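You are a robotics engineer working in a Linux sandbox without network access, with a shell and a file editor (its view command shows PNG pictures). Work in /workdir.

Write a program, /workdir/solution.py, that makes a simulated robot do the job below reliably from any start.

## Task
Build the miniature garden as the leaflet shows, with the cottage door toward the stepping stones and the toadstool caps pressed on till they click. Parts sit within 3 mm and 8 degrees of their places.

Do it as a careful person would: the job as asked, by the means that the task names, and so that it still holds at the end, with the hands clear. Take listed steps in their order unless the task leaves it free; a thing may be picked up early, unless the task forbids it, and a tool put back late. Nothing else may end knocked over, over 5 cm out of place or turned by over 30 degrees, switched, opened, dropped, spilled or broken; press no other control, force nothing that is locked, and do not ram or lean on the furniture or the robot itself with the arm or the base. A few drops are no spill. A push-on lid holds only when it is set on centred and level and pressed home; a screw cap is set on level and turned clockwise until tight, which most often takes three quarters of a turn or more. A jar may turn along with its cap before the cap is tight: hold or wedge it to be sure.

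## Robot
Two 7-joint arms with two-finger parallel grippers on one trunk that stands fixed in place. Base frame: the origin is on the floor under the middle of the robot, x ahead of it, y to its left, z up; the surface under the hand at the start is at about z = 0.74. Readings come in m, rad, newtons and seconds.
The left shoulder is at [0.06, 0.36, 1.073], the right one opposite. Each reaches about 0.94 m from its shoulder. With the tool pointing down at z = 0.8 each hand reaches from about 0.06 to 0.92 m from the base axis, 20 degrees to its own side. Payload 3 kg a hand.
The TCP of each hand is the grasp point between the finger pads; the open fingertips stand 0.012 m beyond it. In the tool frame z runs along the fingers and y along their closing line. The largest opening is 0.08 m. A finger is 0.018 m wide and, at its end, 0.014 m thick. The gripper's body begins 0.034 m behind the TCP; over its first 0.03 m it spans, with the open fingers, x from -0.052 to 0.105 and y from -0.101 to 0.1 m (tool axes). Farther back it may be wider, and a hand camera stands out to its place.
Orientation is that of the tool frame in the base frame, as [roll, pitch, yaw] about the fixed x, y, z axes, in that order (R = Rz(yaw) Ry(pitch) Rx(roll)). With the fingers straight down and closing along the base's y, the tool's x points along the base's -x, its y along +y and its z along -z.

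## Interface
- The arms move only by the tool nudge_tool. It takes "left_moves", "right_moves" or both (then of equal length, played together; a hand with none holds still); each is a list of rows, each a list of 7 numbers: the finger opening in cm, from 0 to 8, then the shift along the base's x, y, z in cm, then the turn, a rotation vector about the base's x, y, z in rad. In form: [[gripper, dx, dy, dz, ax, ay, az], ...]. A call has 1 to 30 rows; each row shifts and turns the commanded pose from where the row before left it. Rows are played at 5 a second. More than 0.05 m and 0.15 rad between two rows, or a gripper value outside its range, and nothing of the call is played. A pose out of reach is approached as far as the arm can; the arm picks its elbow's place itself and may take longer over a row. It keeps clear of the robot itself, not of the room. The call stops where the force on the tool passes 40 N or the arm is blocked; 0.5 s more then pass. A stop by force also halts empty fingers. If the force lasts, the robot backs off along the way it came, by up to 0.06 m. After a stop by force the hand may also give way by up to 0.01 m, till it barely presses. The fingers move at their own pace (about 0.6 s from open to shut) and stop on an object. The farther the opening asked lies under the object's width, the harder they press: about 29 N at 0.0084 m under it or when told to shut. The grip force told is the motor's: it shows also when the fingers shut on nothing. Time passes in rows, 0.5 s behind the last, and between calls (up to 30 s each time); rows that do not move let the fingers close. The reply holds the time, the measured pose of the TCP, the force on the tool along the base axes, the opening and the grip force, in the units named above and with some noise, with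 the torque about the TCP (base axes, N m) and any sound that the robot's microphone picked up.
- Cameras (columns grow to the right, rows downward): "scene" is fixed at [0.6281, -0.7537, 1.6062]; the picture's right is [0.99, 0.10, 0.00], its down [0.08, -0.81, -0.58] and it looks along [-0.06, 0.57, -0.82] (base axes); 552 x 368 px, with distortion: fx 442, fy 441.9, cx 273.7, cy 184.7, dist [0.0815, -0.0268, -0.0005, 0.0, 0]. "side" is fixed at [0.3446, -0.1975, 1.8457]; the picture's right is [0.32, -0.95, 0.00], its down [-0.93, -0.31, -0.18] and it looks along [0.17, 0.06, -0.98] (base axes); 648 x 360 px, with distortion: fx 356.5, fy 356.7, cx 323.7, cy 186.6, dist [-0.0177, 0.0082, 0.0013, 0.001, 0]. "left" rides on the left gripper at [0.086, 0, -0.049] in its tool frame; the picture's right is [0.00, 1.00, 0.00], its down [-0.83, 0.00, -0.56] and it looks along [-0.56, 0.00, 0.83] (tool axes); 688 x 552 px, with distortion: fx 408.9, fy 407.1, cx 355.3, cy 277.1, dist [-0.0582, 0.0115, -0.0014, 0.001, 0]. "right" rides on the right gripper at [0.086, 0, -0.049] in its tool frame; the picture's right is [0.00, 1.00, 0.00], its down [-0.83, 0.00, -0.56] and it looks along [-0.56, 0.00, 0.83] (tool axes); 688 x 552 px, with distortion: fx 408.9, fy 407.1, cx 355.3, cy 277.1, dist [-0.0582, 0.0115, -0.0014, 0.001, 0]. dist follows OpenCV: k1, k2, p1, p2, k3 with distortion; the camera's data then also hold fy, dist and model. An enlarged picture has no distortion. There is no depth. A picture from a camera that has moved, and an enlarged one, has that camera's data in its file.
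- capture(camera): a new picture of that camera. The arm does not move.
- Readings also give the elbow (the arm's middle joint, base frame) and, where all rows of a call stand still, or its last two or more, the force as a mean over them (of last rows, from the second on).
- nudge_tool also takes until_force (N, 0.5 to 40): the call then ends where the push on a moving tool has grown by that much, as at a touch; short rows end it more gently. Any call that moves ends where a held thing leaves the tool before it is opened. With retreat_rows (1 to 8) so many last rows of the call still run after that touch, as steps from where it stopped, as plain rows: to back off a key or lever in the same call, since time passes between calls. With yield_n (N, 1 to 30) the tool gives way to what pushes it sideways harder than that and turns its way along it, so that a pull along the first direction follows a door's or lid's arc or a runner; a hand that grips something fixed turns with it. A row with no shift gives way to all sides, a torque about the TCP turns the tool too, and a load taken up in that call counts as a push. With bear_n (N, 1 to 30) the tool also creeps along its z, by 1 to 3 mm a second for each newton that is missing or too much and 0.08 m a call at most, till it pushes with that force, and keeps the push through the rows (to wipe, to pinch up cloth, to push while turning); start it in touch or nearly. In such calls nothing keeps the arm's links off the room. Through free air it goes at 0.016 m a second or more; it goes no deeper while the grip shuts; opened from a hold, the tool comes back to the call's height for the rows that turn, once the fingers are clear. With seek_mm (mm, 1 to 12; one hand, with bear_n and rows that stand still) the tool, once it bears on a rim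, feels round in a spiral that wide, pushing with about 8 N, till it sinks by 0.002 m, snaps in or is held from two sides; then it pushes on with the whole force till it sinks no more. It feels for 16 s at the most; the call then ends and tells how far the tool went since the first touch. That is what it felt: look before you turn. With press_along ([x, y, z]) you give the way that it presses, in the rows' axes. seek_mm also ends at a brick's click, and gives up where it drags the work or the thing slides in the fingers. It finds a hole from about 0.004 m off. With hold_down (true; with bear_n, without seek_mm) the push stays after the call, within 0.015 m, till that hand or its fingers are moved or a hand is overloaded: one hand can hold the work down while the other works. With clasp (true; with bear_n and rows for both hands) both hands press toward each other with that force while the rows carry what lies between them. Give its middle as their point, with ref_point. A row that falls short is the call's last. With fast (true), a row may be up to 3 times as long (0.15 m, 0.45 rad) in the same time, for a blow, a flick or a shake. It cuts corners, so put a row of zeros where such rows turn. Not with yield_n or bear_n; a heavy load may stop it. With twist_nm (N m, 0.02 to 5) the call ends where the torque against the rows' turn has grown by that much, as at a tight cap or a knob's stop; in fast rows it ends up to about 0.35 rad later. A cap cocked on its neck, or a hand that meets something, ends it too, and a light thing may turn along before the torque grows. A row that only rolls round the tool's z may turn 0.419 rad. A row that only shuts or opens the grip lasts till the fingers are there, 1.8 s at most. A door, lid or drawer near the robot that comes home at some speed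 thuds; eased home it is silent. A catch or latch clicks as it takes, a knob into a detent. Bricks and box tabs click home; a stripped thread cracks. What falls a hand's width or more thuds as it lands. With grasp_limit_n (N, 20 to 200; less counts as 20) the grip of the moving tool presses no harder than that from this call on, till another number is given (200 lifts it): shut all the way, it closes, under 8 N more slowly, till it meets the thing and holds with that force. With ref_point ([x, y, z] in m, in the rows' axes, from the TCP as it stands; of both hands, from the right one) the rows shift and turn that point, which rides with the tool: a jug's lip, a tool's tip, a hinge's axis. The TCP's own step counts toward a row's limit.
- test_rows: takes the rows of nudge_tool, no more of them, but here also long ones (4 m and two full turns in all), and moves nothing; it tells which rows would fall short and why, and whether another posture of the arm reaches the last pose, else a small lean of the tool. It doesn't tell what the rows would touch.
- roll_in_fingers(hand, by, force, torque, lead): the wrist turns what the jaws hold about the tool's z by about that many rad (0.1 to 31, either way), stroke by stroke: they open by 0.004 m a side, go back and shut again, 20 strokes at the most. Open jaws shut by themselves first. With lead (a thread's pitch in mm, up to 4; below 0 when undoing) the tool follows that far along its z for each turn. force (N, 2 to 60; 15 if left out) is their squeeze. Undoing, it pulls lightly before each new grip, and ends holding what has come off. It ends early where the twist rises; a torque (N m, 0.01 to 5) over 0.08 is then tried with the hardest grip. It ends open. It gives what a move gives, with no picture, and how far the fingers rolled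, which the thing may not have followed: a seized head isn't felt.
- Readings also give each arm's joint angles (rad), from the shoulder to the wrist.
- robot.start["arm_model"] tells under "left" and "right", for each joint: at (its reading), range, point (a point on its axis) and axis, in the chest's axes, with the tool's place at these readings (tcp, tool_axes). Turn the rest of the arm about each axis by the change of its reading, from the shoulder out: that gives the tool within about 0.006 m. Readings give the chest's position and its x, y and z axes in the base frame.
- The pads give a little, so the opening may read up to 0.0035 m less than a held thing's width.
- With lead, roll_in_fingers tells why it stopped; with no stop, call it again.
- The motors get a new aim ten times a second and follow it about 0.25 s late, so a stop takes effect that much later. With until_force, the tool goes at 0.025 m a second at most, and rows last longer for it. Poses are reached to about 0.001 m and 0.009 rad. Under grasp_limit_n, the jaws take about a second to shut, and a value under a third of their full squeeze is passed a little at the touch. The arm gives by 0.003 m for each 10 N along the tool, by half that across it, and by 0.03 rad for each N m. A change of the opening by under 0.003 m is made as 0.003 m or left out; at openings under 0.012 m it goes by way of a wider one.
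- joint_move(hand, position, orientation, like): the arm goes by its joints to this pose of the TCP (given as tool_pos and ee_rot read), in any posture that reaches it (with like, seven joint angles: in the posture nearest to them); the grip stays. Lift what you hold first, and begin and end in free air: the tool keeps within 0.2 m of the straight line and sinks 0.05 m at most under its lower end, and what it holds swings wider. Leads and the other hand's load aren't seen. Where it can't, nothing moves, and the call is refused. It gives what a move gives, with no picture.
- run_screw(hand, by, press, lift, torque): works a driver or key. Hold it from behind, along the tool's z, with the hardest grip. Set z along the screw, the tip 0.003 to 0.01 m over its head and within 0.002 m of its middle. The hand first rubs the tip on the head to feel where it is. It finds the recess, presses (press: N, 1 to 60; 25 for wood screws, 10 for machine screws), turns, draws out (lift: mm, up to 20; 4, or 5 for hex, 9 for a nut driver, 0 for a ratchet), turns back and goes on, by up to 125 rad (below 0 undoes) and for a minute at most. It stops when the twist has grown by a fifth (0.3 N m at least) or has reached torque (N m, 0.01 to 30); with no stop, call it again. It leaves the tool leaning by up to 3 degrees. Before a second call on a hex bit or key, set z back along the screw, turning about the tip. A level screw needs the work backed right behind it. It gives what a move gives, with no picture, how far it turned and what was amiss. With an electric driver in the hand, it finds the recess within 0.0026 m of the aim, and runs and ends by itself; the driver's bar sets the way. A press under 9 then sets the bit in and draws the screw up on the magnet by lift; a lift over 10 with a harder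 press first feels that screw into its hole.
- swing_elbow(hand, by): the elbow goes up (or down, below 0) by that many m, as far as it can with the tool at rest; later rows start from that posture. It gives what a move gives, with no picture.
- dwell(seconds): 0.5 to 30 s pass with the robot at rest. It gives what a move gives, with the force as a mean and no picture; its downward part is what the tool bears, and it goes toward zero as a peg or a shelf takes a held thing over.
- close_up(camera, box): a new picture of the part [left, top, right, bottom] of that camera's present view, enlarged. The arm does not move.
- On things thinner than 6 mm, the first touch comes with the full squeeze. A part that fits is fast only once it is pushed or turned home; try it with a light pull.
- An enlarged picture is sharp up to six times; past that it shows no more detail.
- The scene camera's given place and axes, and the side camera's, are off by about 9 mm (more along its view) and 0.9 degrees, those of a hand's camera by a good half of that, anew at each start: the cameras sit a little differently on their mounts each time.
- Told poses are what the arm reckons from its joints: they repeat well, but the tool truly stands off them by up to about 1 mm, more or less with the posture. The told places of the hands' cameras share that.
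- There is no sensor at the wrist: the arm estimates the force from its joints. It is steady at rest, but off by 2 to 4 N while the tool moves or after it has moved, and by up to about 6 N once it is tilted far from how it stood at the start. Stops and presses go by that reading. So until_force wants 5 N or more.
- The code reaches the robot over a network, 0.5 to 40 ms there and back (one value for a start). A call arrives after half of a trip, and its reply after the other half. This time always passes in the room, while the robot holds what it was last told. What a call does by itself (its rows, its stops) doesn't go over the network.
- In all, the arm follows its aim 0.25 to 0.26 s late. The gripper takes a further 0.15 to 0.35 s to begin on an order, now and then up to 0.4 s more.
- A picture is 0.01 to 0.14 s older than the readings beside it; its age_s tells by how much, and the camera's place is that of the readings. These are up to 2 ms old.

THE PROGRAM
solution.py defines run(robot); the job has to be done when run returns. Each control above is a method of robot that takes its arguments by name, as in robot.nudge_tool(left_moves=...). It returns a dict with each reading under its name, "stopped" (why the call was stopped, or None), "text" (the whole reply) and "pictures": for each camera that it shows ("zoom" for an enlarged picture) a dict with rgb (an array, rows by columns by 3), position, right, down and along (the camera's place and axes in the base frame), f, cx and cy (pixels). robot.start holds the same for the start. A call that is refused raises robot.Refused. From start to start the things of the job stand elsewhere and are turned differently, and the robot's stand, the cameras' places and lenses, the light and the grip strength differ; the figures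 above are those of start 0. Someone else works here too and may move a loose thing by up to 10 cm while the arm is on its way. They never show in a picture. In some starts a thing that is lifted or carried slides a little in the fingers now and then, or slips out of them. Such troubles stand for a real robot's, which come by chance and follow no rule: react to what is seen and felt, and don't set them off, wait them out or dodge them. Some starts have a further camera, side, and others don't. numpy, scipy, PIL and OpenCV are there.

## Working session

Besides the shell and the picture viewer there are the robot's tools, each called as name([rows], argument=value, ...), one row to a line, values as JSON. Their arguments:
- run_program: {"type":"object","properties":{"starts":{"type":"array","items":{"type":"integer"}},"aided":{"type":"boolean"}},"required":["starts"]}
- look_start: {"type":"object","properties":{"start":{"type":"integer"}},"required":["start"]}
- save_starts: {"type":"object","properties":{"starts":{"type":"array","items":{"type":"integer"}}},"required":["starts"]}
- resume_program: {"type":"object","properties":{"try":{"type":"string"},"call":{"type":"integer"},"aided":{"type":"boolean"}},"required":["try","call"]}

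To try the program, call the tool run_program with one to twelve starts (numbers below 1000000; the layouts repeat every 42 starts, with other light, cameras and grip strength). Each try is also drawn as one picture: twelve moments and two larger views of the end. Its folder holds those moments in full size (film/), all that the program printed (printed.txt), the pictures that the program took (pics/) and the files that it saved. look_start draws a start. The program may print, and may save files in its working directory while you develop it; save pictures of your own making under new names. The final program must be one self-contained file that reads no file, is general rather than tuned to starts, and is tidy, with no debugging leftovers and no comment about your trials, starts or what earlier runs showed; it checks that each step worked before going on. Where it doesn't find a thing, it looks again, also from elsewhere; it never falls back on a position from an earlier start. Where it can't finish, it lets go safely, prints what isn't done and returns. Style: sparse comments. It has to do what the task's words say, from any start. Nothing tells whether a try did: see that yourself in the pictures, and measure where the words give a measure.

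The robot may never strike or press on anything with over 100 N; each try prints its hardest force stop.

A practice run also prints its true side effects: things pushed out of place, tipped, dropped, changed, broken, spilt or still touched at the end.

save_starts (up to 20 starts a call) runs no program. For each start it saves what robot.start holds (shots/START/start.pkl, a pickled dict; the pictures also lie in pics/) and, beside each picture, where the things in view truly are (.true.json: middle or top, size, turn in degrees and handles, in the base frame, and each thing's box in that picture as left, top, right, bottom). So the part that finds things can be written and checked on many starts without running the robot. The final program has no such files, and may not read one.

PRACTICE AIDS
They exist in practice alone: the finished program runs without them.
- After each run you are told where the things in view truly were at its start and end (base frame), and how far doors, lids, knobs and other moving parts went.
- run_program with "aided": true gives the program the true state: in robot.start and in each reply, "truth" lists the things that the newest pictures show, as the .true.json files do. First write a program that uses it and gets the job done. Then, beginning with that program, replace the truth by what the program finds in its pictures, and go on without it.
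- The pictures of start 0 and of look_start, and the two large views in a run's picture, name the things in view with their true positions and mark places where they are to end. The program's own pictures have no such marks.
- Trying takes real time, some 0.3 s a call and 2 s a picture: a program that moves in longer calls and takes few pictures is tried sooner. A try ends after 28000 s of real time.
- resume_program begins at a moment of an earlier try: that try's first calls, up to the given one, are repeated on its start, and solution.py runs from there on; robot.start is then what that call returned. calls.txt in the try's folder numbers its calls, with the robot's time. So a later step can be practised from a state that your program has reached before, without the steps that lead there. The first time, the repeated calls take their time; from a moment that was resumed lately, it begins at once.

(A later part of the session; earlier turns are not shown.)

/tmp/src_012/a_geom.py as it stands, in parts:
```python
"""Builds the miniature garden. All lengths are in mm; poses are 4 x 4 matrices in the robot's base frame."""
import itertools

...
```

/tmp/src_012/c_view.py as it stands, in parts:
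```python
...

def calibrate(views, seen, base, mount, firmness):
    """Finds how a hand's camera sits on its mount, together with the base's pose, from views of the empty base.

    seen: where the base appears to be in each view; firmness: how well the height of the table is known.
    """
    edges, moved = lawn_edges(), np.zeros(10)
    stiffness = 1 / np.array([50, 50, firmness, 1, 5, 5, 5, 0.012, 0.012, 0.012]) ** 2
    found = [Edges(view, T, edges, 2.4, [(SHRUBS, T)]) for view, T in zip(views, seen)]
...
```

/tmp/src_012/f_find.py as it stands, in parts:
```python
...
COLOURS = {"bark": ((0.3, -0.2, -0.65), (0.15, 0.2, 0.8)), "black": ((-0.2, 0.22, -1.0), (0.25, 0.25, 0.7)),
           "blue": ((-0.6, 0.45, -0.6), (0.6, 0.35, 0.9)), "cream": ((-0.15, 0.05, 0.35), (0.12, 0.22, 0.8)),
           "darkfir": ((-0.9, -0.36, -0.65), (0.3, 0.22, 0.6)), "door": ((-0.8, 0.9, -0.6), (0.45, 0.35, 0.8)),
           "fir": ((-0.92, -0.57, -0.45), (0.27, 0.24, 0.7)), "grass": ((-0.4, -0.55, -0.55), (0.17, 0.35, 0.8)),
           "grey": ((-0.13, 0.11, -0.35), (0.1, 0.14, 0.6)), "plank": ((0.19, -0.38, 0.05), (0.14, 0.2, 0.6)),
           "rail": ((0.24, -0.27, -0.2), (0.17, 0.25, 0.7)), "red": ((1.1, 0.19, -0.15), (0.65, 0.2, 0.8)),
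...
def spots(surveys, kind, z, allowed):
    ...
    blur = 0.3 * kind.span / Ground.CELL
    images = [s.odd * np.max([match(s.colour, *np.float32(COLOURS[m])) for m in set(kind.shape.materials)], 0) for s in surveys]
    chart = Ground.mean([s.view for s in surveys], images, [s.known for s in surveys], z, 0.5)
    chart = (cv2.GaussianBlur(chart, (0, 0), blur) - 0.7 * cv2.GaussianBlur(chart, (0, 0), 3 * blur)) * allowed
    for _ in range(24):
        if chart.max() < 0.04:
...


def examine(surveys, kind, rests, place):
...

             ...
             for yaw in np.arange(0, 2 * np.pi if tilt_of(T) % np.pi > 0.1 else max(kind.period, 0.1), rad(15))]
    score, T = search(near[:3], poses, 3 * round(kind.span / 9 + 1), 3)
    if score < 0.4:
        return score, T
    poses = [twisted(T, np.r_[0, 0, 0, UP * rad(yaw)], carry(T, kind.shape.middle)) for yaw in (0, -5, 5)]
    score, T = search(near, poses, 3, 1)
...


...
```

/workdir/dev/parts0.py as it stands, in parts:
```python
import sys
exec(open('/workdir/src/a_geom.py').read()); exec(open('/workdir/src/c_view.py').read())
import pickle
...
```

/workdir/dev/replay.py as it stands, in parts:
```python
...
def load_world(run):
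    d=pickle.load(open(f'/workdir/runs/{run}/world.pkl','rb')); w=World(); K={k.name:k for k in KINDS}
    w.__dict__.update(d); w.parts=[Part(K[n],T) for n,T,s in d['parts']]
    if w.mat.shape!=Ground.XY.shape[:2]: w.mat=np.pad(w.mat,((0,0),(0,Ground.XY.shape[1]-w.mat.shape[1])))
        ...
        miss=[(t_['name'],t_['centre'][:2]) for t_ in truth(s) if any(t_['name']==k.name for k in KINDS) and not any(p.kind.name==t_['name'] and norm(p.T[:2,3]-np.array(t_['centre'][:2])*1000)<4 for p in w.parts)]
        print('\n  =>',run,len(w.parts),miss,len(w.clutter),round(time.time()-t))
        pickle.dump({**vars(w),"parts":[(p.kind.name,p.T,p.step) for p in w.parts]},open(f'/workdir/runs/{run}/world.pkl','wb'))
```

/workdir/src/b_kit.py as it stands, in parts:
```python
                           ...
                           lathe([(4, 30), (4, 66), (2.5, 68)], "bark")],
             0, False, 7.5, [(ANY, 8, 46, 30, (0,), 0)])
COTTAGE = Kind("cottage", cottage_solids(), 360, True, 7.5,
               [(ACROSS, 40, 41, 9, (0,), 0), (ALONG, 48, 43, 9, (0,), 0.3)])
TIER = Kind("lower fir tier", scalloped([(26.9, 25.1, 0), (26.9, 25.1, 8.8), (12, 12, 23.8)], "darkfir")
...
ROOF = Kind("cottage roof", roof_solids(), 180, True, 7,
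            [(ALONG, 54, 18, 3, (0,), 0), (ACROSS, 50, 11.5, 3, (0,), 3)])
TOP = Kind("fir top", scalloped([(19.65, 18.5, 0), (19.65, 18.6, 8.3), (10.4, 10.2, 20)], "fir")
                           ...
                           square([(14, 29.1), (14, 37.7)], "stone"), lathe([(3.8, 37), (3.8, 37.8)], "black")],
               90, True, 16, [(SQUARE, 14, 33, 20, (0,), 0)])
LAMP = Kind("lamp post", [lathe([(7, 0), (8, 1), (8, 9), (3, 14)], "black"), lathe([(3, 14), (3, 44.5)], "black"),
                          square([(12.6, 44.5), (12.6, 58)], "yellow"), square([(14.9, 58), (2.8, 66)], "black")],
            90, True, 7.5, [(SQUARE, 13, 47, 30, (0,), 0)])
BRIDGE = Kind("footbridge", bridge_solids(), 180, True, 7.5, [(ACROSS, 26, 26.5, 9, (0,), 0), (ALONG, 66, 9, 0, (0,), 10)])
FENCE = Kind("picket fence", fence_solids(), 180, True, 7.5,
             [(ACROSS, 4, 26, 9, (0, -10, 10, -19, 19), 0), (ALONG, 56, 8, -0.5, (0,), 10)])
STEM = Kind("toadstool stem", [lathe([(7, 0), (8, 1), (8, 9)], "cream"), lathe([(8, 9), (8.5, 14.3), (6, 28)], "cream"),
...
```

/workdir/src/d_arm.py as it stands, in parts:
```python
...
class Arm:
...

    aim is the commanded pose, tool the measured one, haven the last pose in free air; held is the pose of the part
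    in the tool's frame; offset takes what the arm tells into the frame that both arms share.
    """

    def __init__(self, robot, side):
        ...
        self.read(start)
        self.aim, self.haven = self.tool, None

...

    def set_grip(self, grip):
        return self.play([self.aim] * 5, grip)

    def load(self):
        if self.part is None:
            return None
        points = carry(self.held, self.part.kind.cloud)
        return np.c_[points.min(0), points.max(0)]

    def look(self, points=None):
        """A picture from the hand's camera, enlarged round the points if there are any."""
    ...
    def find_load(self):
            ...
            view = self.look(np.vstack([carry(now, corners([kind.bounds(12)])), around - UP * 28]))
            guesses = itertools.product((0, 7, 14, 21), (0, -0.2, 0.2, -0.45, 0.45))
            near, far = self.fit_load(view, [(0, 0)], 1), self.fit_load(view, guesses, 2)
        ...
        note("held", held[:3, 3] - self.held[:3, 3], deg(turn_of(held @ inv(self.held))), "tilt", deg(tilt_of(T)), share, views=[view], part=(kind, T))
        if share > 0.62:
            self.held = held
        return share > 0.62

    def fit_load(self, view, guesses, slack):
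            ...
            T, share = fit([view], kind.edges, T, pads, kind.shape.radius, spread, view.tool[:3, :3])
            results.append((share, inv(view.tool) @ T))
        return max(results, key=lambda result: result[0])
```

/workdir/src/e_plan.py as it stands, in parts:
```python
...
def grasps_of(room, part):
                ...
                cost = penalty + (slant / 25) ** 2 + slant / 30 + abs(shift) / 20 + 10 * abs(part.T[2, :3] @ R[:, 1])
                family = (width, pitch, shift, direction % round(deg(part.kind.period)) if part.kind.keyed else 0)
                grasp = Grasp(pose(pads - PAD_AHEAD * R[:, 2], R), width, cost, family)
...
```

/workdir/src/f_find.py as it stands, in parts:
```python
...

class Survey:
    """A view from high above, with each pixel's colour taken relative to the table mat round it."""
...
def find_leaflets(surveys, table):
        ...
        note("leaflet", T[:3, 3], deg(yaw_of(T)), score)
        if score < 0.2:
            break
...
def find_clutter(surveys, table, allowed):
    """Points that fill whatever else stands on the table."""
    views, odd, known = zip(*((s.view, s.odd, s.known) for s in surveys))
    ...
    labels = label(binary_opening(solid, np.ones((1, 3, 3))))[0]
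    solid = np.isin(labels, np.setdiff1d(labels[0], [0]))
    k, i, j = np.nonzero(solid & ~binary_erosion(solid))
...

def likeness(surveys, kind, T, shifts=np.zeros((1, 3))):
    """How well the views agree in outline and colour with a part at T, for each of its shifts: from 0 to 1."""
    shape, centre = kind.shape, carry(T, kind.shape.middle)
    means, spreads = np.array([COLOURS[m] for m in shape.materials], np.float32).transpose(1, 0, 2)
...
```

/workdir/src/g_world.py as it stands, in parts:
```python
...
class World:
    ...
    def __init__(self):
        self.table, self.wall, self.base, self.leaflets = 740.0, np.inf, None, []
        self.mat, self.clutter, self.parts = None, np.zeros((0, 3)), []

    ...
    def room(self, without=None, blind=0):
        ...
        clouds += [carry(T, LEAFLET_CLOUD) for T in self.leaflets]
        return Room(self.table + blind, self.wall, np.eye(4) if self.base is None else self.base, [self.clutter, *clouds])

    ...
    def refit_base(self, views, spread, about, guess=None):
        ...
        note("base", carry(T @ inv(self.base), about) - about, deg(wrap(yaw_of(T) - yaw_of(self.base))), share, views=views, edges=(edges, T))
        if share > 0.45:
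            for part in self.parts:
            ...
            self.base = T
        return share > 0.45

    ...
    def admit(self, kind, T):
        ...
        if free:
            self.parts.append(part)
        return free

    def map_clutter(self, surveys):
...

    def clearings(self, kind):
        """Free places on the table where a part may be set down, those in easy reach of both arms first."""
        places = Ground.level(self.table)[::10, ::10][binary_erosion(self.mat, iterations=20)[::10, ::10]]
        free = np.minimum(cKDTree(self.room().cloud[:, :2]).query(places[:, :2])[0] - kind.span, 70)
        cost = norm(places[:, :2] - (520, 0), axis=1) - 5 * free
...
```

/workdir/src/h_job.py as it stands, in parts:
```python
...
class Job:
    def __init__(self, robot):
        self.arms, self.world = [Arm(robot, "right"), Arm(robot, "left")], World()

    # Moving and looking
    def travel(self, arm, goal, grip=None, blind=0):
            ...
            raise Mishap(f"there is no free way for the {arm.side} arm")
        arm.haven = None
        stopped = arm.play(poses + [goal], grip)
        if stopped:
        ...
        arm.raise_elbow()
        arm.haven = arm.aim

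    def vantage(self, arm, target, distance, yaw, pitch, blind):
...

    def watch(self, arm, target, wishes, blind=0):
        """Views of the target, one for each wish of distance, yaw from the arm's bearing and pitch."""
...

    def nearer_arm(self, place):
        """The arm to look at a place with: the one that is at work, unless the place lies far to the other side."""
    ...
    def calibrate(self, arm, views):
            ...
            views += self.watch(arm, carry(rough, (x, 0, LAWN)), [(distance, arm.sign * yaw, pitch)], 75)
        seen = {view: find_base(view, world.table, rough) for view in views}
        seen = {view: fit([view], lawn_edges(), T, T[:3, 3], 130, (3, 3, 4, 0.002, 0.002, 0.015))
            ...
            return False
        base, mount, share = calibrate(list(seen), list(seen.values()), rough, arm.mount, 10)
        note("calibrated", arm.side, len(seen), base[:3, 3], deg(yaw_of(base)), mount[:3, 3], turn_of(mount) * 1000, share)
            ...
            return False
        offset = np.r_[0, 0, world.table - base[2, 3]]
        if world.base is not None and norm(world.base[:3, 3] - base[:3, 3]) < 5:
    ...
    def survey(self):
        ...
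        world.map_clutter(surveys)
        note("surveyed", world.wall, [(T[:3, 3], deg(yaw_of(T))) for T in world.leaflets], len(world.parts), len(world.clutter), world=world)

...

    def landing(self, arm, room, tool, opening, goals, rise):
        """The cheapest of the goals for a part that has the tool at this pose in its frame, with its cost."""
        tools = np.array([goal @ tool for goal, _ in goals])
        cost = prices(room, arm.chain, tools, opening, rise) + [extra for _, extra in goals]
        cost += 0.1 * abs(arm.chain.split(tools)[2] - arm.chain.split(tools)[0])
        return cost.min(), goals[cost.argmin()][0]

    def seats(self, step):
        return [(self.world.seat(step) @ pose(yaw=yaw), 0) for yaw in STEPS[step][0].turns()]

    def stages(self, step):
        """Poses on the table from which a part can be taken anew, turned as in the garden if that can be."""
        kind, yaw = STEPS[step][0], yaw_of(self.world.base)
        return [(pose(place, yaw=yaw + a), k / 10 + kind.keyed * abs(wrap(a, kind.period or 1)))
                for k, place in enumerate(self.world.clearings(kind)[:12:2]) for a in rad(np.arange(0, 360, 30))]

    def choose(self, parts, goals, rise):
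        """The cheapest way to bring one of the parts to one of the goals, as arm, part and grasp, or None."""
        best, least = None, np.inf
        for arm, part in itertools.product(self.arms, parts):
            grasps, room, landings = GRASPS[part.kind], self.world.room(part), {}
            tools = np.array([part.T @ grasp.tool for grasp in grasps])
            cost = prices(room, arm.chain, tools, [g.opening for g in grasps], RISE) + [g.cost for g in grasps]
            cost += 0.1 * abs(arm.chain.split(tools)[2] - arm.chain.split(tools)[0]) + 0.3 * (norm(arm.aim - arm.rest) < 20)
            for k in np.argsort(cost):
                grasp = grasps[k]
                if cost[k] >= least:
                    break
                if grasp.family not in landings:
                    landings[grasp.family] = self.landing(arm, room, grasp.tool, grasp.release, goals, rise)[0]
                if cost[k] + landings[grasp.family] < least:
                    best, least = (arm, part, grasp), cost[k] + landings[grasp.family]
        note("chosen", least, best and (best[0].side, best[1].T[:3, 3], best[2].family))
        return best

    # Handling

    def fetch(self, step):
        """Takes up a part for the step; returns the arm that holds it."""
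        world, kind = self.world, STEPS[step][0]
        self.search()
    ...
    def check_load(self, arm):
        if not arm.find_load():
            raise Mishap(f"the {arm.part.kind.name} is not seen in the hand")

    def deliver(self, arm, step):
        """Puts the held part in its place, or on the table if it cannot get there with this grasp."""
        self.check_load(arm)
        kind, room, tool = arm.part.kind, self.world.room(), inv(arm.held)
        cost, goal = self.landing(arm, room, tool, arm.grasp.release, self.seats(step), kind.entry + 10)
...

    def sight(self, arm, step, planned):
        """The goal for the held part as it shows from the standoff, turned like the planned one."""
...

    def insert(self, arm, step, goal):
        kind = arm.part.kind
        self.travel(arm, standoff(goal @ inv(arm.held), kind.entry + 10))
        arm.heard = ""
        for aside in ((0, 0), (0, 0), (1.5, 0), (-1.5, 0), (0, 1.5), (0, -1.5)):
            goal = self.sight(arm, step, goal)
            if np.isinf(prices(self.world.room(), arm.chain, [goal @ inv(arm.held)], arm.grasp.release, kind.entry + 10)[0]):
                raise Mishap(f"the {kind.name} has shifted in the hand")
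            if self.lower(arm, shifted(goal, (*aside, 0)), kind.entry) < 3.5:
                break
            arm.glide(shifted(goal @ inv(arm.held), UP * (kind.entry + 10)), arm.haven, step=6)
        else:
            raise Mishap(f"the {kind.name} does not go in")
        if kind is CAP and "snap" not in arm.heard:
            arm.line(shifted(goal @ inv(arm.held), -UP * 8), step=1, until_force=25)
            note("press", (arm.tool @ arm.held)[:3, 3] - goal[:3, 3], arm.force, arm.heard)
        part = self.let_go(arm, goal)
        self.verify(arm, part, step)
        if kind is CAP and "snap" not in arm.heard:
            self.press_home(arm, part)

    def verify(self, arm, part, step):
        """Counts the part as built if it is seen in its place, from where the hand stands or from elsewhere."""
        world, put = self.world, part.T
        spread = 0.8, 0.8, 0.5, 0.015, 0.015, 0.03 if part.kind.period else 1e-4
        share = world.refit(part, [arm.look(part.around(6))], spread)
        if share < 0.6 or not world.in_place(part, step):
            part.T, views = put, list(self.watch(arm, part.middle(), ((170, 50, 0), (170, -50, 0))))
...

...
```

```bash
cd /workdir; cat > dev/ed.py <<'E'
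def sub(p,a,b):
    p='/workdir/src/'+p; s=open(p).read(); assert s.count(a)==1,(p,a,s.count(a)); open(p,'w').write(s.replace(a,b))
def cut(p,a,b,new):
    p='/workdir/src/'+p; s=open(p).read(); i=s.index(a); j=s.index(b,i) if b else len(s); open(p,'w').write(s[:i]+new+s[j:])
E
cd dev; python3 - <<'E'
from ed import *
p='b_kit.py'
sub(p,"[(ANY, 8, 46, 30, (0,), 0)]","[(ANY, 8, 41, 32, (0,), 0)]")
sub(p,"[(ACROSS, 40, 41, 9, (0,), 0), (ALONG, 48, 43, 9, (0,), 0.3)]","[(ACROSS, 40, 30, 9, (0,), 0), (ALONG, 48, 30, 9, (0,), 0.3),\n                (ACROSS, 40, 41, 9, (0,), 1.5), (ALONG, 48, 43, 9, (0,), 1.5)]")
sub(p,"(ALONG, 54, 18, 3, (0,), 0)","(ALONG, 54, 13, 3, (0,), 0), (ALONG, 54, 19, 3, (0,), 1.5)")
sub(p,"(SQUARE, 14, 33, 20, (0,), 0)","(SQUARE, 14, 28, 19, (0,), 0)")
sub(p,"(SQUARE, 13, 47, 30, (0,), 0)","(SQUARE, 13, 46, 30, (0,), 0)")
sub(p,"[(ACROSS, 26, 26.5, 9, (0,), 0), (ALONG, 66, 9, 0, (0,), 10)]","\n              [(ACROSS, 26, 21, 10, (0,), 0), (ACROSS, 26, 26.5, 10, (0,), 1), (ALONG, 66, 9, 0, (0,), 10)]")
sub(p,"7.5, \n","7.5,\n")
sub(p,"[(ACROSS, 4, 26, 9, (0, -10, 10, -19, 19), 0), (ALONG, 56, 8, -0.5, (0,), 10)]","[(ACROSS, 4, 19, 10, (0, -19, 19), 0), (ACROSS, 4, 26, 10, (0, -19, 19), 1.5), (ALONG, 54, 20, 10, (0,), 8),\n              (ALONG, 56, 8, -0.5, (0,), 10)]")
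p='e_plan.py'
sub(p,"family = (width, pitch,","family = (width, height, pitch,")
p='d_arm.py'
sub(p,"(0, 7, 14, 21), (0, -0.2, 0.2, -0.45, 0.45))","(0, 8, 16, 24), (0, -0.25, 0.25, -0.5, 0.5, -0.8, 0.8))")
sub(p,"""        if share > 0.62:
            self.held = held
        return share > 0.62
""","""        if share > 0.65:
            self.held = held
        return share > 0.65
""")
sub(p,"""            results.append((share, inv(view.tool) @ T))
""","""            results.append((share, inv(view.tool) @ T))
            if share > 0.92:
                break
""")
sub(p,"""    def load(self):
        if self.part is None:
            return None
        points = carry(self.held, self.part.kind.cloud)
        return np.c_[points.min(0), points.max(0)]
""","""    def load(self):
        \"\"\"The box in the tool's frame that the held part fills.\"\"\"
        if self.part is None:
            return None
        points = carry(self.held, self.part.kind.cloud)
        return np.c_[points.min(0), points.max(0)]
""")
p='f_find.py'
sub(p,"if score < 0.2:","if score < 0.12:")
sub(p,'''"""Points that fill whatever else stands on the table."""''','''"""Clouds of points that fill whatever else stands on the table."""''')
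cut(p,"    solid = np.isin(labels, np.setdiff1d","\n\ndef likeness",'''    skins = (np.nonzero((labels == n) & ~binary_erosion(labels == n)) for n in np.setdiff1d(labels[0], [0]))
    return [np.c_[Ground.XY[i, j], heights[k] + 4][(i + j) % 2 == 0] for k, i, j in skins]
''')
p='g_world.py'
sub(p,"None, np.zeros((0, 3)), []","None, [], []")
sub(p,"[self.clutter, *clouds]","self.clutter + clouds")
sub(p,"if share > 0.45:","if share > 0.33:"); sub(p,"return share > 0.45","return share > 0.33")
sub(p,"""            self.parts.append(part)
        return free""","""            self.parts.append(part)
            self.clutter = [c for c in self.clutter if norm(c[:, :2] - part.middle()[:2], axis=1).mean() > kind.span + 15]
        return free""")
p='h_job.py'
cut(p,"        seen = {view: find_base(view, world.table, rough)","        offset = np.r_[0, 0, world.table",'''        seen = {view: T for view in views for T in [spot_base(view, world.table, rough)] if T is not None}
        if len(seen) < 3:
            return False
        base, mount, _ = calibrate(list(seen), list(seen.values()), rough, arm.mount, 10)
        for view in views:
            view.T = view.told @ mount
        fits = {view: fit([view], lawn_edges(), base, base[:3, 3], 130, (1.5, 1.5, 1.5, 0.002, 0.002, 0.006)) for view in views}
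        seen = {view: T for view, (T, share) in fits.items() if share > 0.5}
        if len(seen) < 5:
            return False
        base, mount, share = calibrate(list(seen), list(seen.values()), base, mount, 10)
        note("calibrated", arm.side, len(seen), base[:3, 3], deg(yaw_of(base)), mount[:3, 3], turn_of(mount) * 1000, share)
        if share < 0.6:
            return False
''')
sub('f_find.py',"class Survey:",'''def spot_base(view, table, near):
    """Where the base appears to be in the view of a camera that is not yet calibrated, or None."""
    rough = find_base(view, table, near)
    if rough is None or norm(rough[:3, 3] - near[:3, 3]) > 45:
        return None
    guesses = [shifted(rough, unit(rough[:3, 3] - view.eye) * depth) for depth in (0, -14, 14)]
    T, share = max((fit([view], lawn_edges(), T, T[:3, 3], 130, (3, 3, 4, 0.002, 0.002, 0.015)) for T in guesses),
                   key=lambda result: result[1])
    return T if share > 0.5 else None


class Survey:''')
sub('c_view.py',"[50, 50, firmness, 1, 5, 5, 5,","[50, 50, firmness, 1, 5, 5, 12,")
sub('c_view.py',"def calibrate(views, seen, base, mount, firmness):","def calibrate(views, seen, base, mount):")
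sub('c_view.py',"[50, 50, firmness,","[50, 50, 10,")
sub('c_view.py',"; firmness: how well the height of the table is known.",".")
sub(p,"rough, arm.mount, 10)","rough, arm.mount)"); sub(p,"base, mount, 10)","base, mount)")
sub(p,"len(world.clutter), world=world","[len(c) for c in world.clutter], world=world")
cut(p,"    def landing(self","    def sight(self",'''    def landing(self, arm, room, tool, opening, goals, rise):
        """The cheapest of the goals for a part that has the tool at this pose in its frame, with its cost."""
        tools = np.array([goal @ tool for goal, _ in goals])
        cost = prices(room, arm.chain, tools, opening, rise) + [extra for _, extra in goals]
        cost += 0.1 * abs(arm.chain.split(tools)[2] - arm.chain.split(tools)[0])
        return cost.min(), goals[cost.argmin()][0]

    def seating(self, arm, room, step, tool, opening):
        """The cost and the pose with which a part held so can be put in its seat."""
        kind = STEPS[step][0]
        goals = [(self.world.seat(step) @ pose(yaw=yaw), 0) for yaw in kind.turns()]
        return self.landing(arm, room, tool, opening, goals, kind.entry + 10)

    def staging(self, arm, room, kind, tool, opening, attitude=np.eye(3)):
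        """The cost and the pose with which a part held so can be left on the table, turned as in the garden if that can be."""
        rest, lean = resting(kind, tool, opening, attitude)
        yaw, extra = yaw_of(self.world.base), 4 * lean / kind.tipping + 30 * (lean > 0.55 * kind.tipping)
        goals = [(pose(place, yaw=yaw + a) @ rest, extra + k / 10 + kind.keyed * abs(wrap(a + yaw_of(rest), kind.period or 1)))
                 for k, place in enumerate(self.world.clearings(kind, room)[:12:2]) for a in rad(np.arange(0, 360, 30))]
        return self.landing(arm, room, tool, opening, goals, 25) if goals else (np.inf, None)

    def choose(self, parts, onward):
        """The cheapest grasp of one of the parts, as arm, part and grasp, or None; onward prices what follows it."""
        best, least = None, np.inf
        for part in parts:
            room = self.world.room(part)
            grasps = grasps_of(room, part)
            for arm in self.arms if grasps else ():
                tools, later = np.array([part.T @ grasp.tool for grasp in grasps]), {}
                cost = prices(room, arm.chain, tools, [g.opening for g in grasps], RISE) + [g.cost for g in grasps]
                cost += 0.1 * abs(arm.chain.split(tools)[2] - arm.chain.split(tools)[0]) + 0.3 * (norm(arm.aim - arm.rest) < 20)
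                for k in np.argsort(cost):
                    grasp = grasps[k]
                    if cost[k] >= least:
                        break
                    if grasp.family not in later:
                        later[grasp.family] = onward(arm, room, grasp)
                    total = cost[k] + later[grasp.family]
                    if total < least and room.route(arm, standoff(tools[k], RISE), grasp.opening) is not None:
                        best, least = (arm, part, grasp), total
        note("chosen", least, best and (best[0].side, best[1].T[:3, 3], best[2].family))
        return best

    def choose_pinch(self, part):
        """The cheapest pinch of the part that has a free way in, as arm, part and grasp, or None."""
        room, best, least = self.world.room(part), None, np.inf
        for arm in self.arms:
            grasps = list(pinches_of(room, arm.chain, part, self.rng))
            if not grasps:
                continue
            tools = np.array([part.T @ grasp.tool for grasp in grasps])
            cost = 3 * tightness(*room.judge(arm.chain, tools, [g.opening for g in grasps])) + [g.cost for g in grasps]
            for k in np.argsort(cost)[:25]:
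                for n, way in enumerate(ways_in(tools[k]) if cost[k] < least else ()):
                    total = cost[k] + n / 10 + way_price(room, arm.chain, part, grasps[k], way)
                    if total < least and room.route(arm, shifted(tools[k], way[-1]), grasps[k].opening) is not None:
                        best, least, grasps[k].way = (arm, part, grasps[k]), total, way
        note("pinch", least, best and (best[0].side, best[2].width, best[2].opening, best[2].cost, np.array(best[2].way[1:]).ravel()))
        return best

    # Handling

    def fetch(self, step):
        """Takes up a part for the step; returns the arm that holds it."""
        world, kind = self.world, STEPS[step][0]
        self.search()
        parts = world.loose(kind)
        if not parts:
            raise Mishap(f"no {kind.name} was found")
        if kind is COTTAGE and tilt_of(parts[0].T) < 0.3:
            self.find_door(parts[0])
        plan = self.choose(parts, lambda arm, room, g: self.seating(arm, room, step, g.tool, g.release)[0])
        if plan is None:
            self.look_closely(parts[0])
            plan = self.choose(parts[:1], lambda arm, room, g: self.staging(arm, room, kind, g.tool, g.release)[0])
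        plan = plan or self.choose_pinch(parts[0])
        if plan is None:
            raise Mishap(f"the {kind.name} cannot be grasped")
        self.pick(*plan)
        return plan[0]

    def confirm(self, part, views):
        if self.world.refit(part, views, part.kind.play(part.T, 2.5)) < 0.6:
            self.world.parts.remove(part)
            raise Mishap(f"the {part.kind.name} is not where it was", part.middle())

    def look_closely(self, part):
        arm = min(self.arms, key=lambda arm: norm(part.middle() - arm.chain.shoulder))
        self.confirm(part, [arm.look(part.around(15)) for _ in self.circle(arm, part.middle(), ((170, 0, 0), (170, 60, 0)))])

    def pick(self, arm, part, grasp):
        world, kind, tool = self.world, part.kind, part.T @ grasp.tool
        way = grasp.way or [UP * 28, standoff(tool, RISE)[:3, 3] - tool[:3, 3]]
        self.travel(arm, shifted(tool, way[-1]), grasp.opening if grasp.way else max(grasp.opening, 40))
        if grasp.way:
            arm.enter(shifted(tool, way[1]))
        planned = part.T
        self.confirm(part, [arm.look(part.around(10))])
        tool = shifted(tool, carry(part.T @ inv(planned), tool[:3, 3]) - tool[:3, 3]) if grasp.way else part.T @ grasp.tool
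        room = world.room(part)
        tool = shifted(tool, UP * max(0, 1.5 - room.gap([tool], grasp.opening)[0]))
        if np.isinf(tightness(*room.judge(arm.chain, [tool, shifted(tool, way[0])], grasp.opening))).any():
            raise Mishap(f"the {kind.name} needs another grasp")
        arm.enter(shifted(tool, way[0]), grasp.opening)
        arm.glide(tool, step=4, until_force=8)
        arm.set_grip(0)
        note("grip", arm.opening, grasp.width, arm.force, arm.tool[:3, 3] - tool[:3, 3])
        world.parts.remove(part)
        if arm.opening < 1.5 if grasp.way else abs(arm.opening + 1 - grasp.width) > 2.5:
            arm.set_grip(grasp.opening)
            raise Mishap(f"the {kind.name} was not gripped well", part.middle())
        arm.part, arm.grasp, arm.held, arm.attitude = part, grasp, inv(arm.tool) @ part.T, part.T[:3, :3]
        arm.held[1, 3] -= carry(arm.held, kind.weight)[1] * bool(grasp.way)
        arm.glide(*arm.trail[::-1], step=6)
        arm.trail = arm.trail[:1]

    def deliver(self, arm, step):
        """Puts the held part in its place, or on the table if it cannot get there as it is held."""
        if arm.grasp.way:
            self.set_down(arm, arm.attitude)
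            return
        found = arm.find_load()
        cost, goal = self.seating(arm, self.world.room(), step, inv(arm.held), arm.grasp.release)
        if found and np.isfinite(cost):
            self.insert(arm, step, goal)
        else:
            self.set_down(arm)

    def lower(self, arm, goal, entry, beyond):
        """Lets the held part down on the goal till it bears; returns how far it stays above it."""
        tool = goal @ inv(arm.held)
        arm.trail = [*arm.trail[:1], shifted(tool, UP * (entry + 10))]
        arm.glide(arm.trail[-1], shifted(tool, UP * (entry + 2.5)), step=8)
        note("hover", (arm.tool @ arm.held)[:3, 3] - goal[:3, 3], arm.force)
        arm.bear(shifted(tool, -UP * beyond), 10)
        note("down", (arm.tool @ arm.held)[:3, 3] - goal[:3, 3], arm.force, arm.heard)
        return (arm.tool @ arm.held)[2, 3] - goal[2, 3]

    def let_go(self, arm):
        arm.line(arm.tool, grip=0)
        arm.set_grip(arm.grasp.release)
        arm.part, arm.trail = None, [standoff(arm.aim, RISE), shifted(arm.aim, UP * 25)]
        arm.glide(*arm.trail[::-1], step=6)
        arm.trail = arm.trail[:1]

    def set_down(self, arm, attitude=np.eye(3)):
        """Leaves the held part on a free place of the table, and looks how it came to stand."""
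        kind = arm.part.kind
        cost, goal = self.staging(arm, self.world.room(), kind, inv(arm.held), arm.grasp.release, attitude)
        if np.isinf(cost):
            raise Mishap(f"there is no place to set the {kind.name} down")
        note("stage", cost, goal[:3, 3], deg(tilt_of(goal)))
        self.travel(arm, standoff(goal @ inv(arm.held), 25))
        self.lower(arm, goal, 24, 3)
        self.let_go(arm)
        self.look_round(carry(goal, kind.shape.middle))

''')
sub(p,"        self.check_load(arm)\n        goal = world.seat(step)","""        if not arm.find_load():
            raise Mishap(f"the {kind.name} is not seen in the hand")
        goal = world.seat(step)""")
cut(p,"    def insert(self","    def verify(self",'''    def insert(self, arm, step, goal):
        part, kind = arm.part, arm.part.kind
        self.travel(arm, standoff(goal @ inv(arm.held), kind.entry + 10))
        arm.heard = ""
        for aside in ((0, 0), (0, 0), (1.5, 0), (-1.5, 0), (0, 1.5), (0, -1.5)):
            goal = self.sight(arm, step, goal)
            tool = goal @ inv(arm.held)
            moved = norm(standoff(tool, kind.entry + 10)[:3, 3] - arm.aim[:3, 3]) > 25 or norm(turn_of(tool @ inv(arm.aim))) > 0.2
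            if moved or np.isinf(prices(self.world.room(), arm.chain, [tool], arm.grasp.release, kind.entry + 10)[0]):
                raise Mishap(f"the {kind.name} has shifted in the hand")
            if self.lower(arm, shifted(goal, (*aside, 0)), kind.entry, 5) < 3.5:
                break
            arm.glide(*arm.trail[::-1], step=6)
        else:
            self.set_down(arm)
            raise Mishap(f"the {kind.name} does not go in")
        if kind is CAP and "snap" not in arm.heard:
            arm.bear(shifted(tool, -UP * 8), 25, 1)
            note("press", (arm.tool @ arm.held)[:3, 3] - goal[:3, 3], arm.force, arm.heard)
        part.T = goal
        self.world.parts.append(part)
        self.let_go(arm)
        self.verify(arm, part, step)
        if kind is CAP and "snap" not in arm.heard:
            self.press_home(arm, part)

''')
sub(p,"arm.line(shifted(tool, -UP * 11), step=1, until_force=32)","arm.bear(shifted(tool, -UP * 11), 32, 1)")
sub(p,"arm.glide(arm.haven, step=6)\n        if","arm.glide(arm.trail[0], step=6)\n        if")
cut(p,"    def recover(self",None,'''    def withdraw(self):
        """Brings the hands into free air; returns the place where one has lost its part, or None."""
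        lost = None
        for arm in self.arms:
            if arm.part is not None:
                arm.set_grip(0)
                if arm.opening < 1.5:
                    arm.part, lost = None, arm.tool[:3, 3]
            if arm.trail and norm(arm.aim[:3, 3] - arm.trail[0][:3, 3]) > 10:
                arm.line(*arm.trail[::-1], step=6)
            arm.trail = arm.trail[:1]
        return lost

    def carry_out(self, step):
        mishap = None
        for _ in range(14):
            try:
                if mishap is not None:
                    where = next((place for place in (self.withdraw(), mishap.where) if place is not None), None)
                    mishap = None
                    if where is not None:
                        self.look_round(where)
                self.deliver(next((arm for arm in self.arms if arm.part), None) or self.fetch(step), step)
            except Mishap as error:
                print(f"Step {step + 1}: {error}.")
                note("MISHAP", error)
                mishap = error
            if self.world.built(step):
                return True
        return False

    def leave(self):
        """Sets down whatever is still held, and takes the hands away."""
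        self.withdraw()
        for arm in self.arms:
            with contextlib.suppress(Mishap):
                if arm.part is not None:
                    self.set_down(arm)
            if arm.part is not None:
                arm.line(shifted(arm.aim, UP * (self.world.table - arm.aim[2, 3])), step=5, until_force=8)
                with contextlib.suppress(Mishap):
                    self.let_go(arm)
        for arm in self.arms:
            with contextlib.suppress(Mishap):
                self.travel(arm, arm.rest, blind=0 if self.world.parts else 130)

    def build(self):
        try:
            self.survey()
            for step in range(len(STEPS)):
                note("STEP", step, STEPS[step][0].name)
                if not self.carry_out(step):
                    break
        except Mishap as error:
            print(f"Stopped: {error}.")
        self.leave()
        undone = [kind.name for step, (kind, _, _) in enumerate(STEPS) if not self.world.built(step)]
        print("Not done: " + ", ".join(undone) if undone else "The garden is built.")


def run(robot):
    Job(robot).build()
''')
sub(p,"""        self.arms, self.world = [Arm(robot, "right"), Arm(robot, "left")], World()
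""","""        self.arms, self.world, self.rng = [Arm(robot, "right"), Arm(robot, "left")], World(), np.random.default_rng(0)
""")
sub(p,"        arm.haven = None\n","        arm.trail = []\n"); sub(p,"        arm.haven = arm.aim\n","        arm.trail = [arm.aim]\n")
cut(p,"    def watch(self","    def nearer_arm",'''    def circle(self, arm, target, wishes, blind=0):
        """Brings the camera before the target, once for each wish of distance, yaw from the arm's bearing and pitch."""
        for distance, yaw, pitch in wishes:
            tool = self.vantage(arm, target, distance, yaw, pitch, blind)
            if tool is not None:
                self.travel(arm, tool, None if arm.part else 80, blind)
                yield tool

    def watch(self, arm, target, wishes, blind=0):
        return (arm.look() for _ in self.circle(arm, target, wishes, blind))

''')
sub('a_geom.py',"import itertools","import contextlib\nimport itertools")
p='d_arm.py'
sub(p,"""    aim is the commanded pose, tool the measured one, haven the last pose in free air; held is the pose of the part
    in the tool's frame; offset takes what the arm tells into the frame that both arms share.""","""    aim is the commanded pose, tool the measured one, trail the way by which it came from free air; held is the pose
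    of the part in the tool's frame; offset takes what the arm tells into the frame that both arms share.""")
sub(p,"""self.part, self.grasp, self.held, self.heard = None, None, None, \"\"""","""self.part, self.grasp, self.held, self.attitude, self.heard = None, None, None, None, \"\"""")
sub(p,"self.aim, self.haven = self.tool, None","self.aim, self.trail = self.tool, []")
sub(p,"    def set_grip(self, grip):",'''    def enter(self, goal, grip=None):
        """Goes on into a narrow place."""
        self.glide(goal, step=12 if grip else 5, grip=grip, **({} if grip else {"until_force": 10}))
        self.trail.append(goal)

    def bear(self, goal, force, step=2):
        """Goes toward the goal till the hand pushes with the force."""
        stopped = self.line(goal, step=step, until_force=force)
        if self.part is not None and (self.opening < 1.5 or "left the tool" in str(stopped)):
            raise Mishap(f"the {self.part.kind.name} left the hand")

    def set_grip(self, grip):''')
p='g_world.py'
sub(p,"def clearings(self, kind):","def clearings(self, kind, room):"); sub(p,"cKDTree(self.room().cloud[:, :2])","cKDTree(room.cloud[:, :2])")
E
sed -i "s/w.parts=\[Part(K\[n\],T) for n,T,s in d\['parts'\]\]/&\n    if not isinstance(w.clutter,list): w.clutter=[]/" replay.py
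sed -i "s/len(w.clutter),round/[len(c) for c in w.clutter],round/" replay.py
python3 build.py; (python3 replay.py 012_start15 012_start12 012_start0 012_start1 > /tmp/a.txt 2>&1 &  python3 replay.py 012_start7 012_start14 012_start6 012_start18 > /tmp/b.txt 2>&1; wait); cat /tmp/a.txt /tmp/b.txt | sed 's/leaflet [^|]*| //g'
```

```text
1908 lines
calibrated right 8 [593.58  19.42 740.01] 99.53 [-0.87 -2.92 -3.62] [2.49 5.43 5.07] 0.97 | calibrated left 9 [594.22  20.98 740.35] 99.53 [  2.66  -3.23 -19.5 ] [ -8.24  -4.61 -10.04] 0.97 | 
  => 012_start15 13 [('chimney', [0.363, 0.155])] [24, 6, 1277, 511, 2038, 65, 486, 862, 257, 173, 1117, 119, 133, 160, 363, 5, 208] 71
calibrated right 7 [673.24  10.14 739.69] -171.3 [ 1.2  -0.53 15.48] [-5.75 -3.41 -4.73] 0.97 | calibrated left 9 [673.8   10.68 740.57] -171.34 [-0.69 -2.3   0.56] [-5.45 -3.59  5.39] 0.96 | 
  => 012_start12 14 [('cottage', [0.936, 0.355])] [1457, 334, 1315, 99, 504, 948, 310, 131, 1165, 228, 260, 299, 552] 91
calibrated right 9 [563.5  -77.54 740.24] -172.33 [-0.18  1.91 -1.14] [-1.79 -0.36 -7.42] 0.98 | calibrated left 7 [564.08 -77.55 740.62] -172.18 [ 1.84 -0.46 -6.33] [ 1.39 -9.    5.01] 0.98 | 
  => 012_start0 14 [] [1212, 3838, 463, 83, 441, 593, 200, 125, 865, 86, 128, 132, 228] 84
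calibrated right 9 [ 518.05 -122.39  740.33] -7.76 [ 4.51 -3.15 -2.42] [ 1.24 -2.18  3.03] 0.98 | calibrated left 7 [ 517.55 -123.24  739.19] -7.81 [2.59 0.68 2.19] [-5.49  1.9  -4.16] 0.93 | 
  => 012_start1 14 [] [1174, 4834, 262, 63, 353, 621, 189, 77, 822, 74, 79, 130, 213] 82
calibrated right 9 [558.66 -55.18 740.14] 155.09 [-4.17 -6.48  5.18] [-7.89 11.79  5.75] 0.98 | calibrated left 7 [557.96 -55.24 740.85] 155.02 [-0.8   3.23  1.72] [-5.86  7.93 -3.48] 0.98 | 
  => 012_start7 14 [('cottage', [0.938, 0.273])] [997, 326, 3067, 62, 465, 830, 267, 111, 956, 121, 215, 231, 429] 67
calibrated right 8 [605.56  21.02 740.33] -89.92 [-0.04  0.31 -2.49] [-6.46  1.76 -6.67] 0.96 | calibrated left 9 [604.03  20.47 740.31] -89.91 [-3.38 -1.25 -4.74] [1.06 4.32 2.88] 0.97 | 
  => 012_start14 13 [('cottage', [0.395, 0.066])] [5, 332, 1302, 1889, 514, 80, 482, 883, 250, 118, 1098, 117, 130, 148, 394, 440] 78
calibrated right 9 [649.3  -92.95 739.8 ] -167.21 [ 5.65  1.4  -4.94] [-5.9  -9.18 -5.76] 0.97 | calibrated left 7 [648.37 -93.87 740.84] -167.13 [ 3.42 -0.34 -2.69] [ 2.65  4.65 -7.09] 0.99 | 
  => 012_start6 14 [] [1222, 3989, 569, 81, 435, 625, 215, 110, 869, 75, 127, 130, 234] 85
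calibrated right 9 [ 542.55 -127.69  740.15] -95.28 [-1.68  1.16 -5.3 ] [ 7.53 -2.47 -5.19] 0.98 | calibrated left 7 [ 542.5  -126.83  740.53] -95.33 [3.94 3.05 1.89] [-6.73 -0.06 -5.75] 0.96 | 
  => 012_start18 14 [] [968, 337, 3888, 82, 460, 749, 214, 126, 913, 77, 210, 256, 230, 1376] 82
```

```bash
cd /workdir/dev; cat > mk_sv.py <<'E'
# cache calibrated survey views per run
from replay import *
for run in sys.argv[1:]:
    keep={}
    def study(self,views,_s=World.study): keep['v']=views; raise StopIteration
    old=World.study; World.study=study
    st,L=load_run(run); J=[]
    oi=Job.__init__
    def init(self,r): oi(self,r); J.append(self)
    Job.__init__=init
    try: resurvey(run)
    except StopIteration: pass
    World.study=old; Job.__init__=oi
    w=J[0].world
    pickle.dump(([(v.rgb,v.valid,v.f,v.centre,v.told,v.T) for v in keep['v']],{k:getattr(w,k) for k in ('base','wall','mat','leaflets')}),open(f'/workdir/runs/{run}/sv.pkl','wb'))
E
cat >> replay.py <<'E'
def cached(run):
    V,d=pickle.load(open(f'/workdir/runs/{run}/sv.pkl','rb')); w=World(); w.__dict__.update(d); views=[]
    for rgb,valid,f,c,told,T in V:
        v=View.__new__(View); v.rgb,v.valid,v.f,v.centre,v.told,v.T=rgb,valid,f,c,told,T; v.size=np.array(rgb.shape[1::-1]); v.blockers=[(fingers_shape(80,1.0),told@inv(LENS))]; views.append(v)
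    return w,views
def true_parts(s):
    K={k.name:k for k in KINDS}
    return [Part(K[t['name']],pose((*np.array(t['centre'][:2])*1000,740),yaw=rad(t['yaw']))) for t in truth(s) if t['name'] in K]
E
(python3 mk_sv.py 012_start{0,1,3,5,6,7,12} & python3 mk_sv.py 012_start{14,15,16,17,18} 011_start{2,13}; wait)
cat > t_weak.py <<'E'
from replay import *
ims=[]
for run,xy in (('012_start15',(363,155)),('012_start14',(395,66)),('012_start7',(938,273)),('012_start12',(936,355))):
    w,views=cached(run); S=w.study(views); p=min(true_parts(int(run.split('start')[1])),key=lambda p:norm(p.T[:2,3]-xy))
    near=best_views(S,p.middle(),4)
    print(run,p.kind.name,len(near),[round(likeness([s],p.kind,p.T)[0],2) for s in near],'share',round(fit([s.view for s in near],p.kind.edges,p.T,p.middle(),p.kind.shape.radius,p.kind.play(p.T,1))[1],2))
    sp=list(spots(S,p.kind,740+p.kind.shape.middle[2],w.mat&~w.over_base(Ground.level(0),0))); d=[norm(x-xy) for x in sp]; print('  spot',np.argmin(d),len(sp),round(min(d)), examine(S,p.kind,[np.eye(4)],np.r_[sp[np.argmin(d)],740])[0])
    for s in (near+near)[:3]:
        u,v=s.view.project(p.middle()).astype(int); c=lambda I:cv2.resize(cv2.getRectSubPix(I,(100,100),(int(u),int(v))),None,None,2.5,2.5)
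        ims+= [c(s.view.rgb),c(np.dstack([s.odd*255,s.odd*255,~s.known*255]).astype(np.uint8))]
montage(ims,6,'/tmp/m.png')
E
python3 t_weak.py
```

```text
012_start15 chimney 3 [np.float64(0.47), np.float64(0.29), np.float64(0.33)] share 0.84
  spot 22 24 149 0.22134336556307513
012_start14 cottage 2 [np.float64(0.49), np.float64(0.26)] share 0.81
  spot 1 24 8 0.3904431080818764
012_start7 cottage 2 [np.float64(0.68), np.float64(0.7)] share 0.77
  spot 1 24 22 0.98312485664799
012_start12 cottage 1 [np.float64(0.75)] share 0.77
  spot 1 24 24 1.0493208642647813
```

View /tmp/m.png

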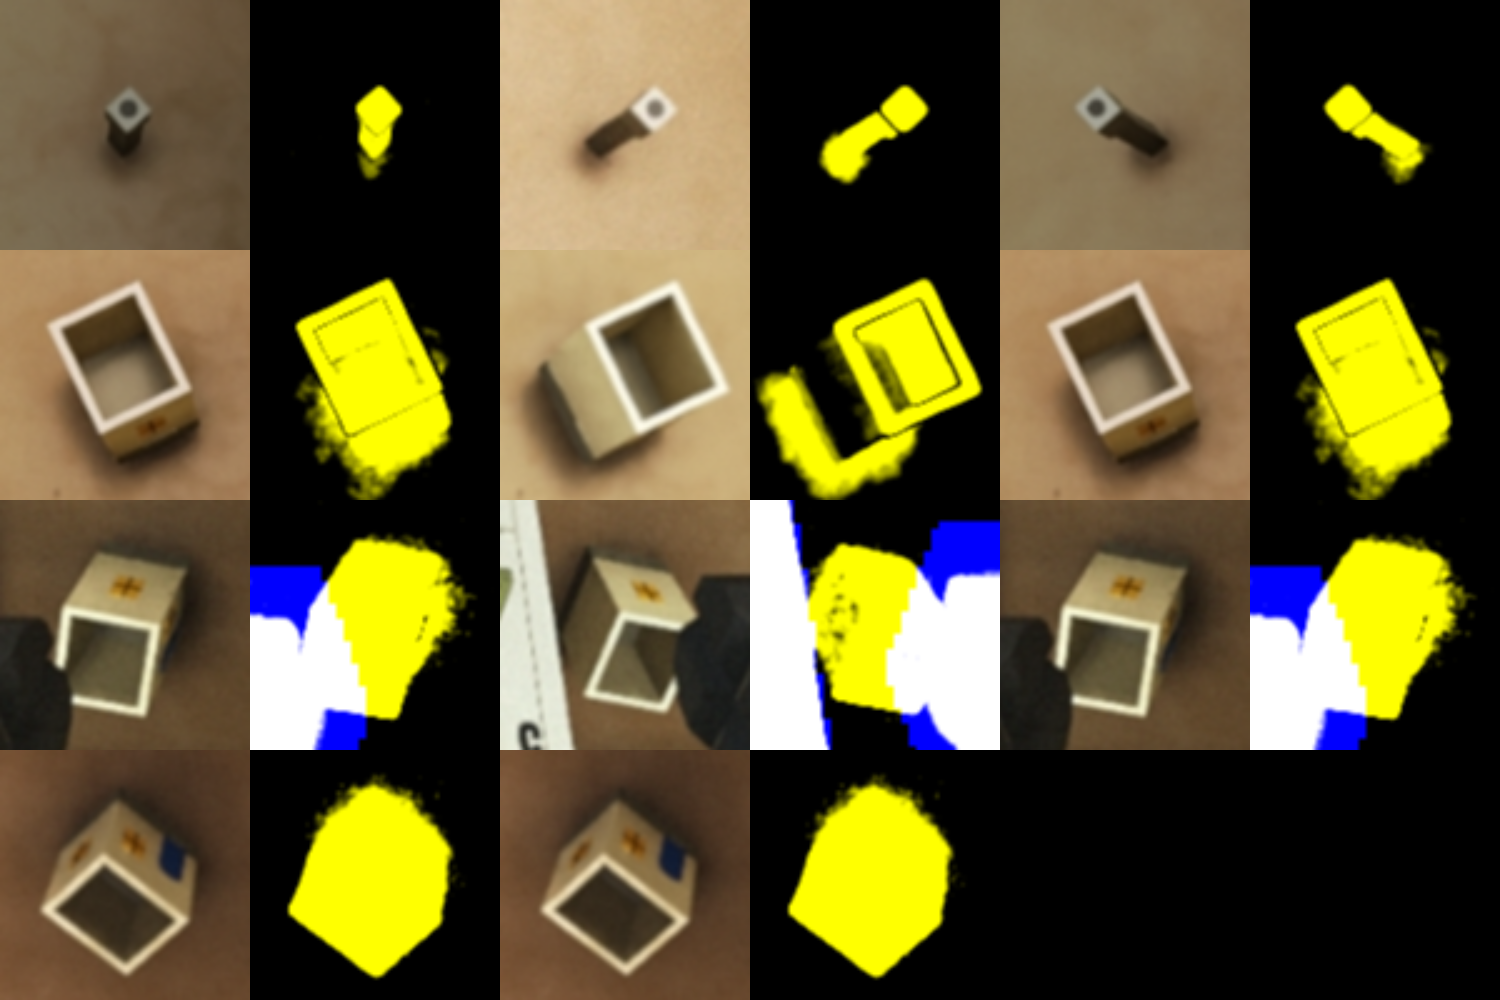

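```bash
cd /workdir/dev; python3 - <<'E'
from ed import *
p='f_find.py'
sub(p,'"cream": ((-0.15, 0.05, 0.35), (0.12, 0.22, 0.8))','"cream": ((-0.13, 0.0, 0.2), (0.14, 0.28, 1.0))')
sub(p,'"grey": ((-0.13, 0.11, -0.35), (0.1, 0.14, 0.6))','"grey": ((-0.1, 0.08, -0.6), (0.12, 0.16, 0.9))')
sub(p,"""    images = [s.odd * np.max([match(s.colour, *np.float32(COLOURS[m])) for m in set(kind.shape.materials)], 0) for s in surveys]
""","""    colours = np.float32([COLOURS[m] for m in set(kind.shape.materials)])
    images = [s.odd * (0.2 + 0.8 * np.max([match(s.colour, *c) for c in colours], 0)) for s in surveys]
""")
sub(p,"for _ in range(24):","for _ in range(40):")
sub(p,"""    if score < 0.4:
        return score, T
""","""    if score > 0.25 and norm(T[:2, 3] - place[:2]) > kind.span / 4:
        moved = np.r_[carry(T, kind.shape.middle)[:2] - place[:2], 0]
        score, T = search(near[:3], [shifted(P, moved) for P in poses], reach, 3)
    if score < 0.33:
        return score, T
""")
sub(p,"    score, T = search(near[:3], poses, 3 * round(kind.span / 9 + 1), 3)\n","    reach = 3 * round(kind.span / 9 + 1)\n    score, T = search(near[:3], poses, reach, 3)\n")
sub(p,"norm(T[:2, 3] - place[:2]) > kind.span / 4:\n        moved = np.r_[carry(T, kind.shape.middle)[:2] - place[:2], 0]\n","norm(moved) > 0.7 * reach:\n")
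sub(p,"    if score > 0.25 and","    moved = (carry(T, kind.shape.middle) - place) * (1, 1, 0)\n    if score > 0.25 and")
E
cat > t_det3.py <<'E'
from replay import *
for run in sys.argv[1:]:
    seen=[]
    def note(*w,**k):
        if w[0]=='sighting': seen.append(w)
    t=time.time(); w,views=cached(run); S=w.study(views); w.take_stock(S,[k for k,_,_ in STEPS],False); P=true_parts(int(run.split('start')[1]))
    err=lambda p:min([norm(p.T[:2,3]-q.T[:2,3]) for q in w.parts if q.kind is p.kind]+[999])
    tr=lambda x:any(p.kind.name==x[1] and norm(p.T[:2,3]-x[2][:2])<6 for p in P)
    print(run,len(w.parts),'bad',[(p.kind.name,round(err(p))) for p in P if err(p)>2.5],'weak',[(x[1],round(float(x[-1]),2)) for x in seen if tr(x) and x[-1]<1.3],'false',[(x[1],round(float(x[-1]),2)) for x in seen if not tr(x) and x[-1]>.9],round(time.time()-t),flush=True)
E
(python3 t_det3.py 012_start{0,1,3,5,6,7,12} >/tmp/a.txt & python3 t_det3.py 012_start{14,15,16,17,18} 011_start{2,13} >/tmp/b.txt; wait); cat /tmp/a.txt /tmp/b.txt
```

```text
012_start0 14 bad [] weak [] false [] 26
012_start1 14 bad [] weak [] false [] 25
012_start3 14 bad [] weak [] false [] 24
012_start5 14 bad [] weak [] false [] 19
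012_start6 14 bad [] weak [] false [] 23
012_start7 14 bad [] weak [] false [] 19
012_start12 14 bad [] weak [] false [] 20
012_start14 14 bad [] weak [] false [] 26
012_start15 14 bad [] weak [] false [] 31
012_start16 14 bad [] weak [] false [] 22
012_start17 14 bad [] weak [] false [] 23
012_start18 14 bad [] weak [] false [] 22
011_start2 14 bad [] weak [] false [] 20
011_start13 14 bad [] weak [] false [] 19
```

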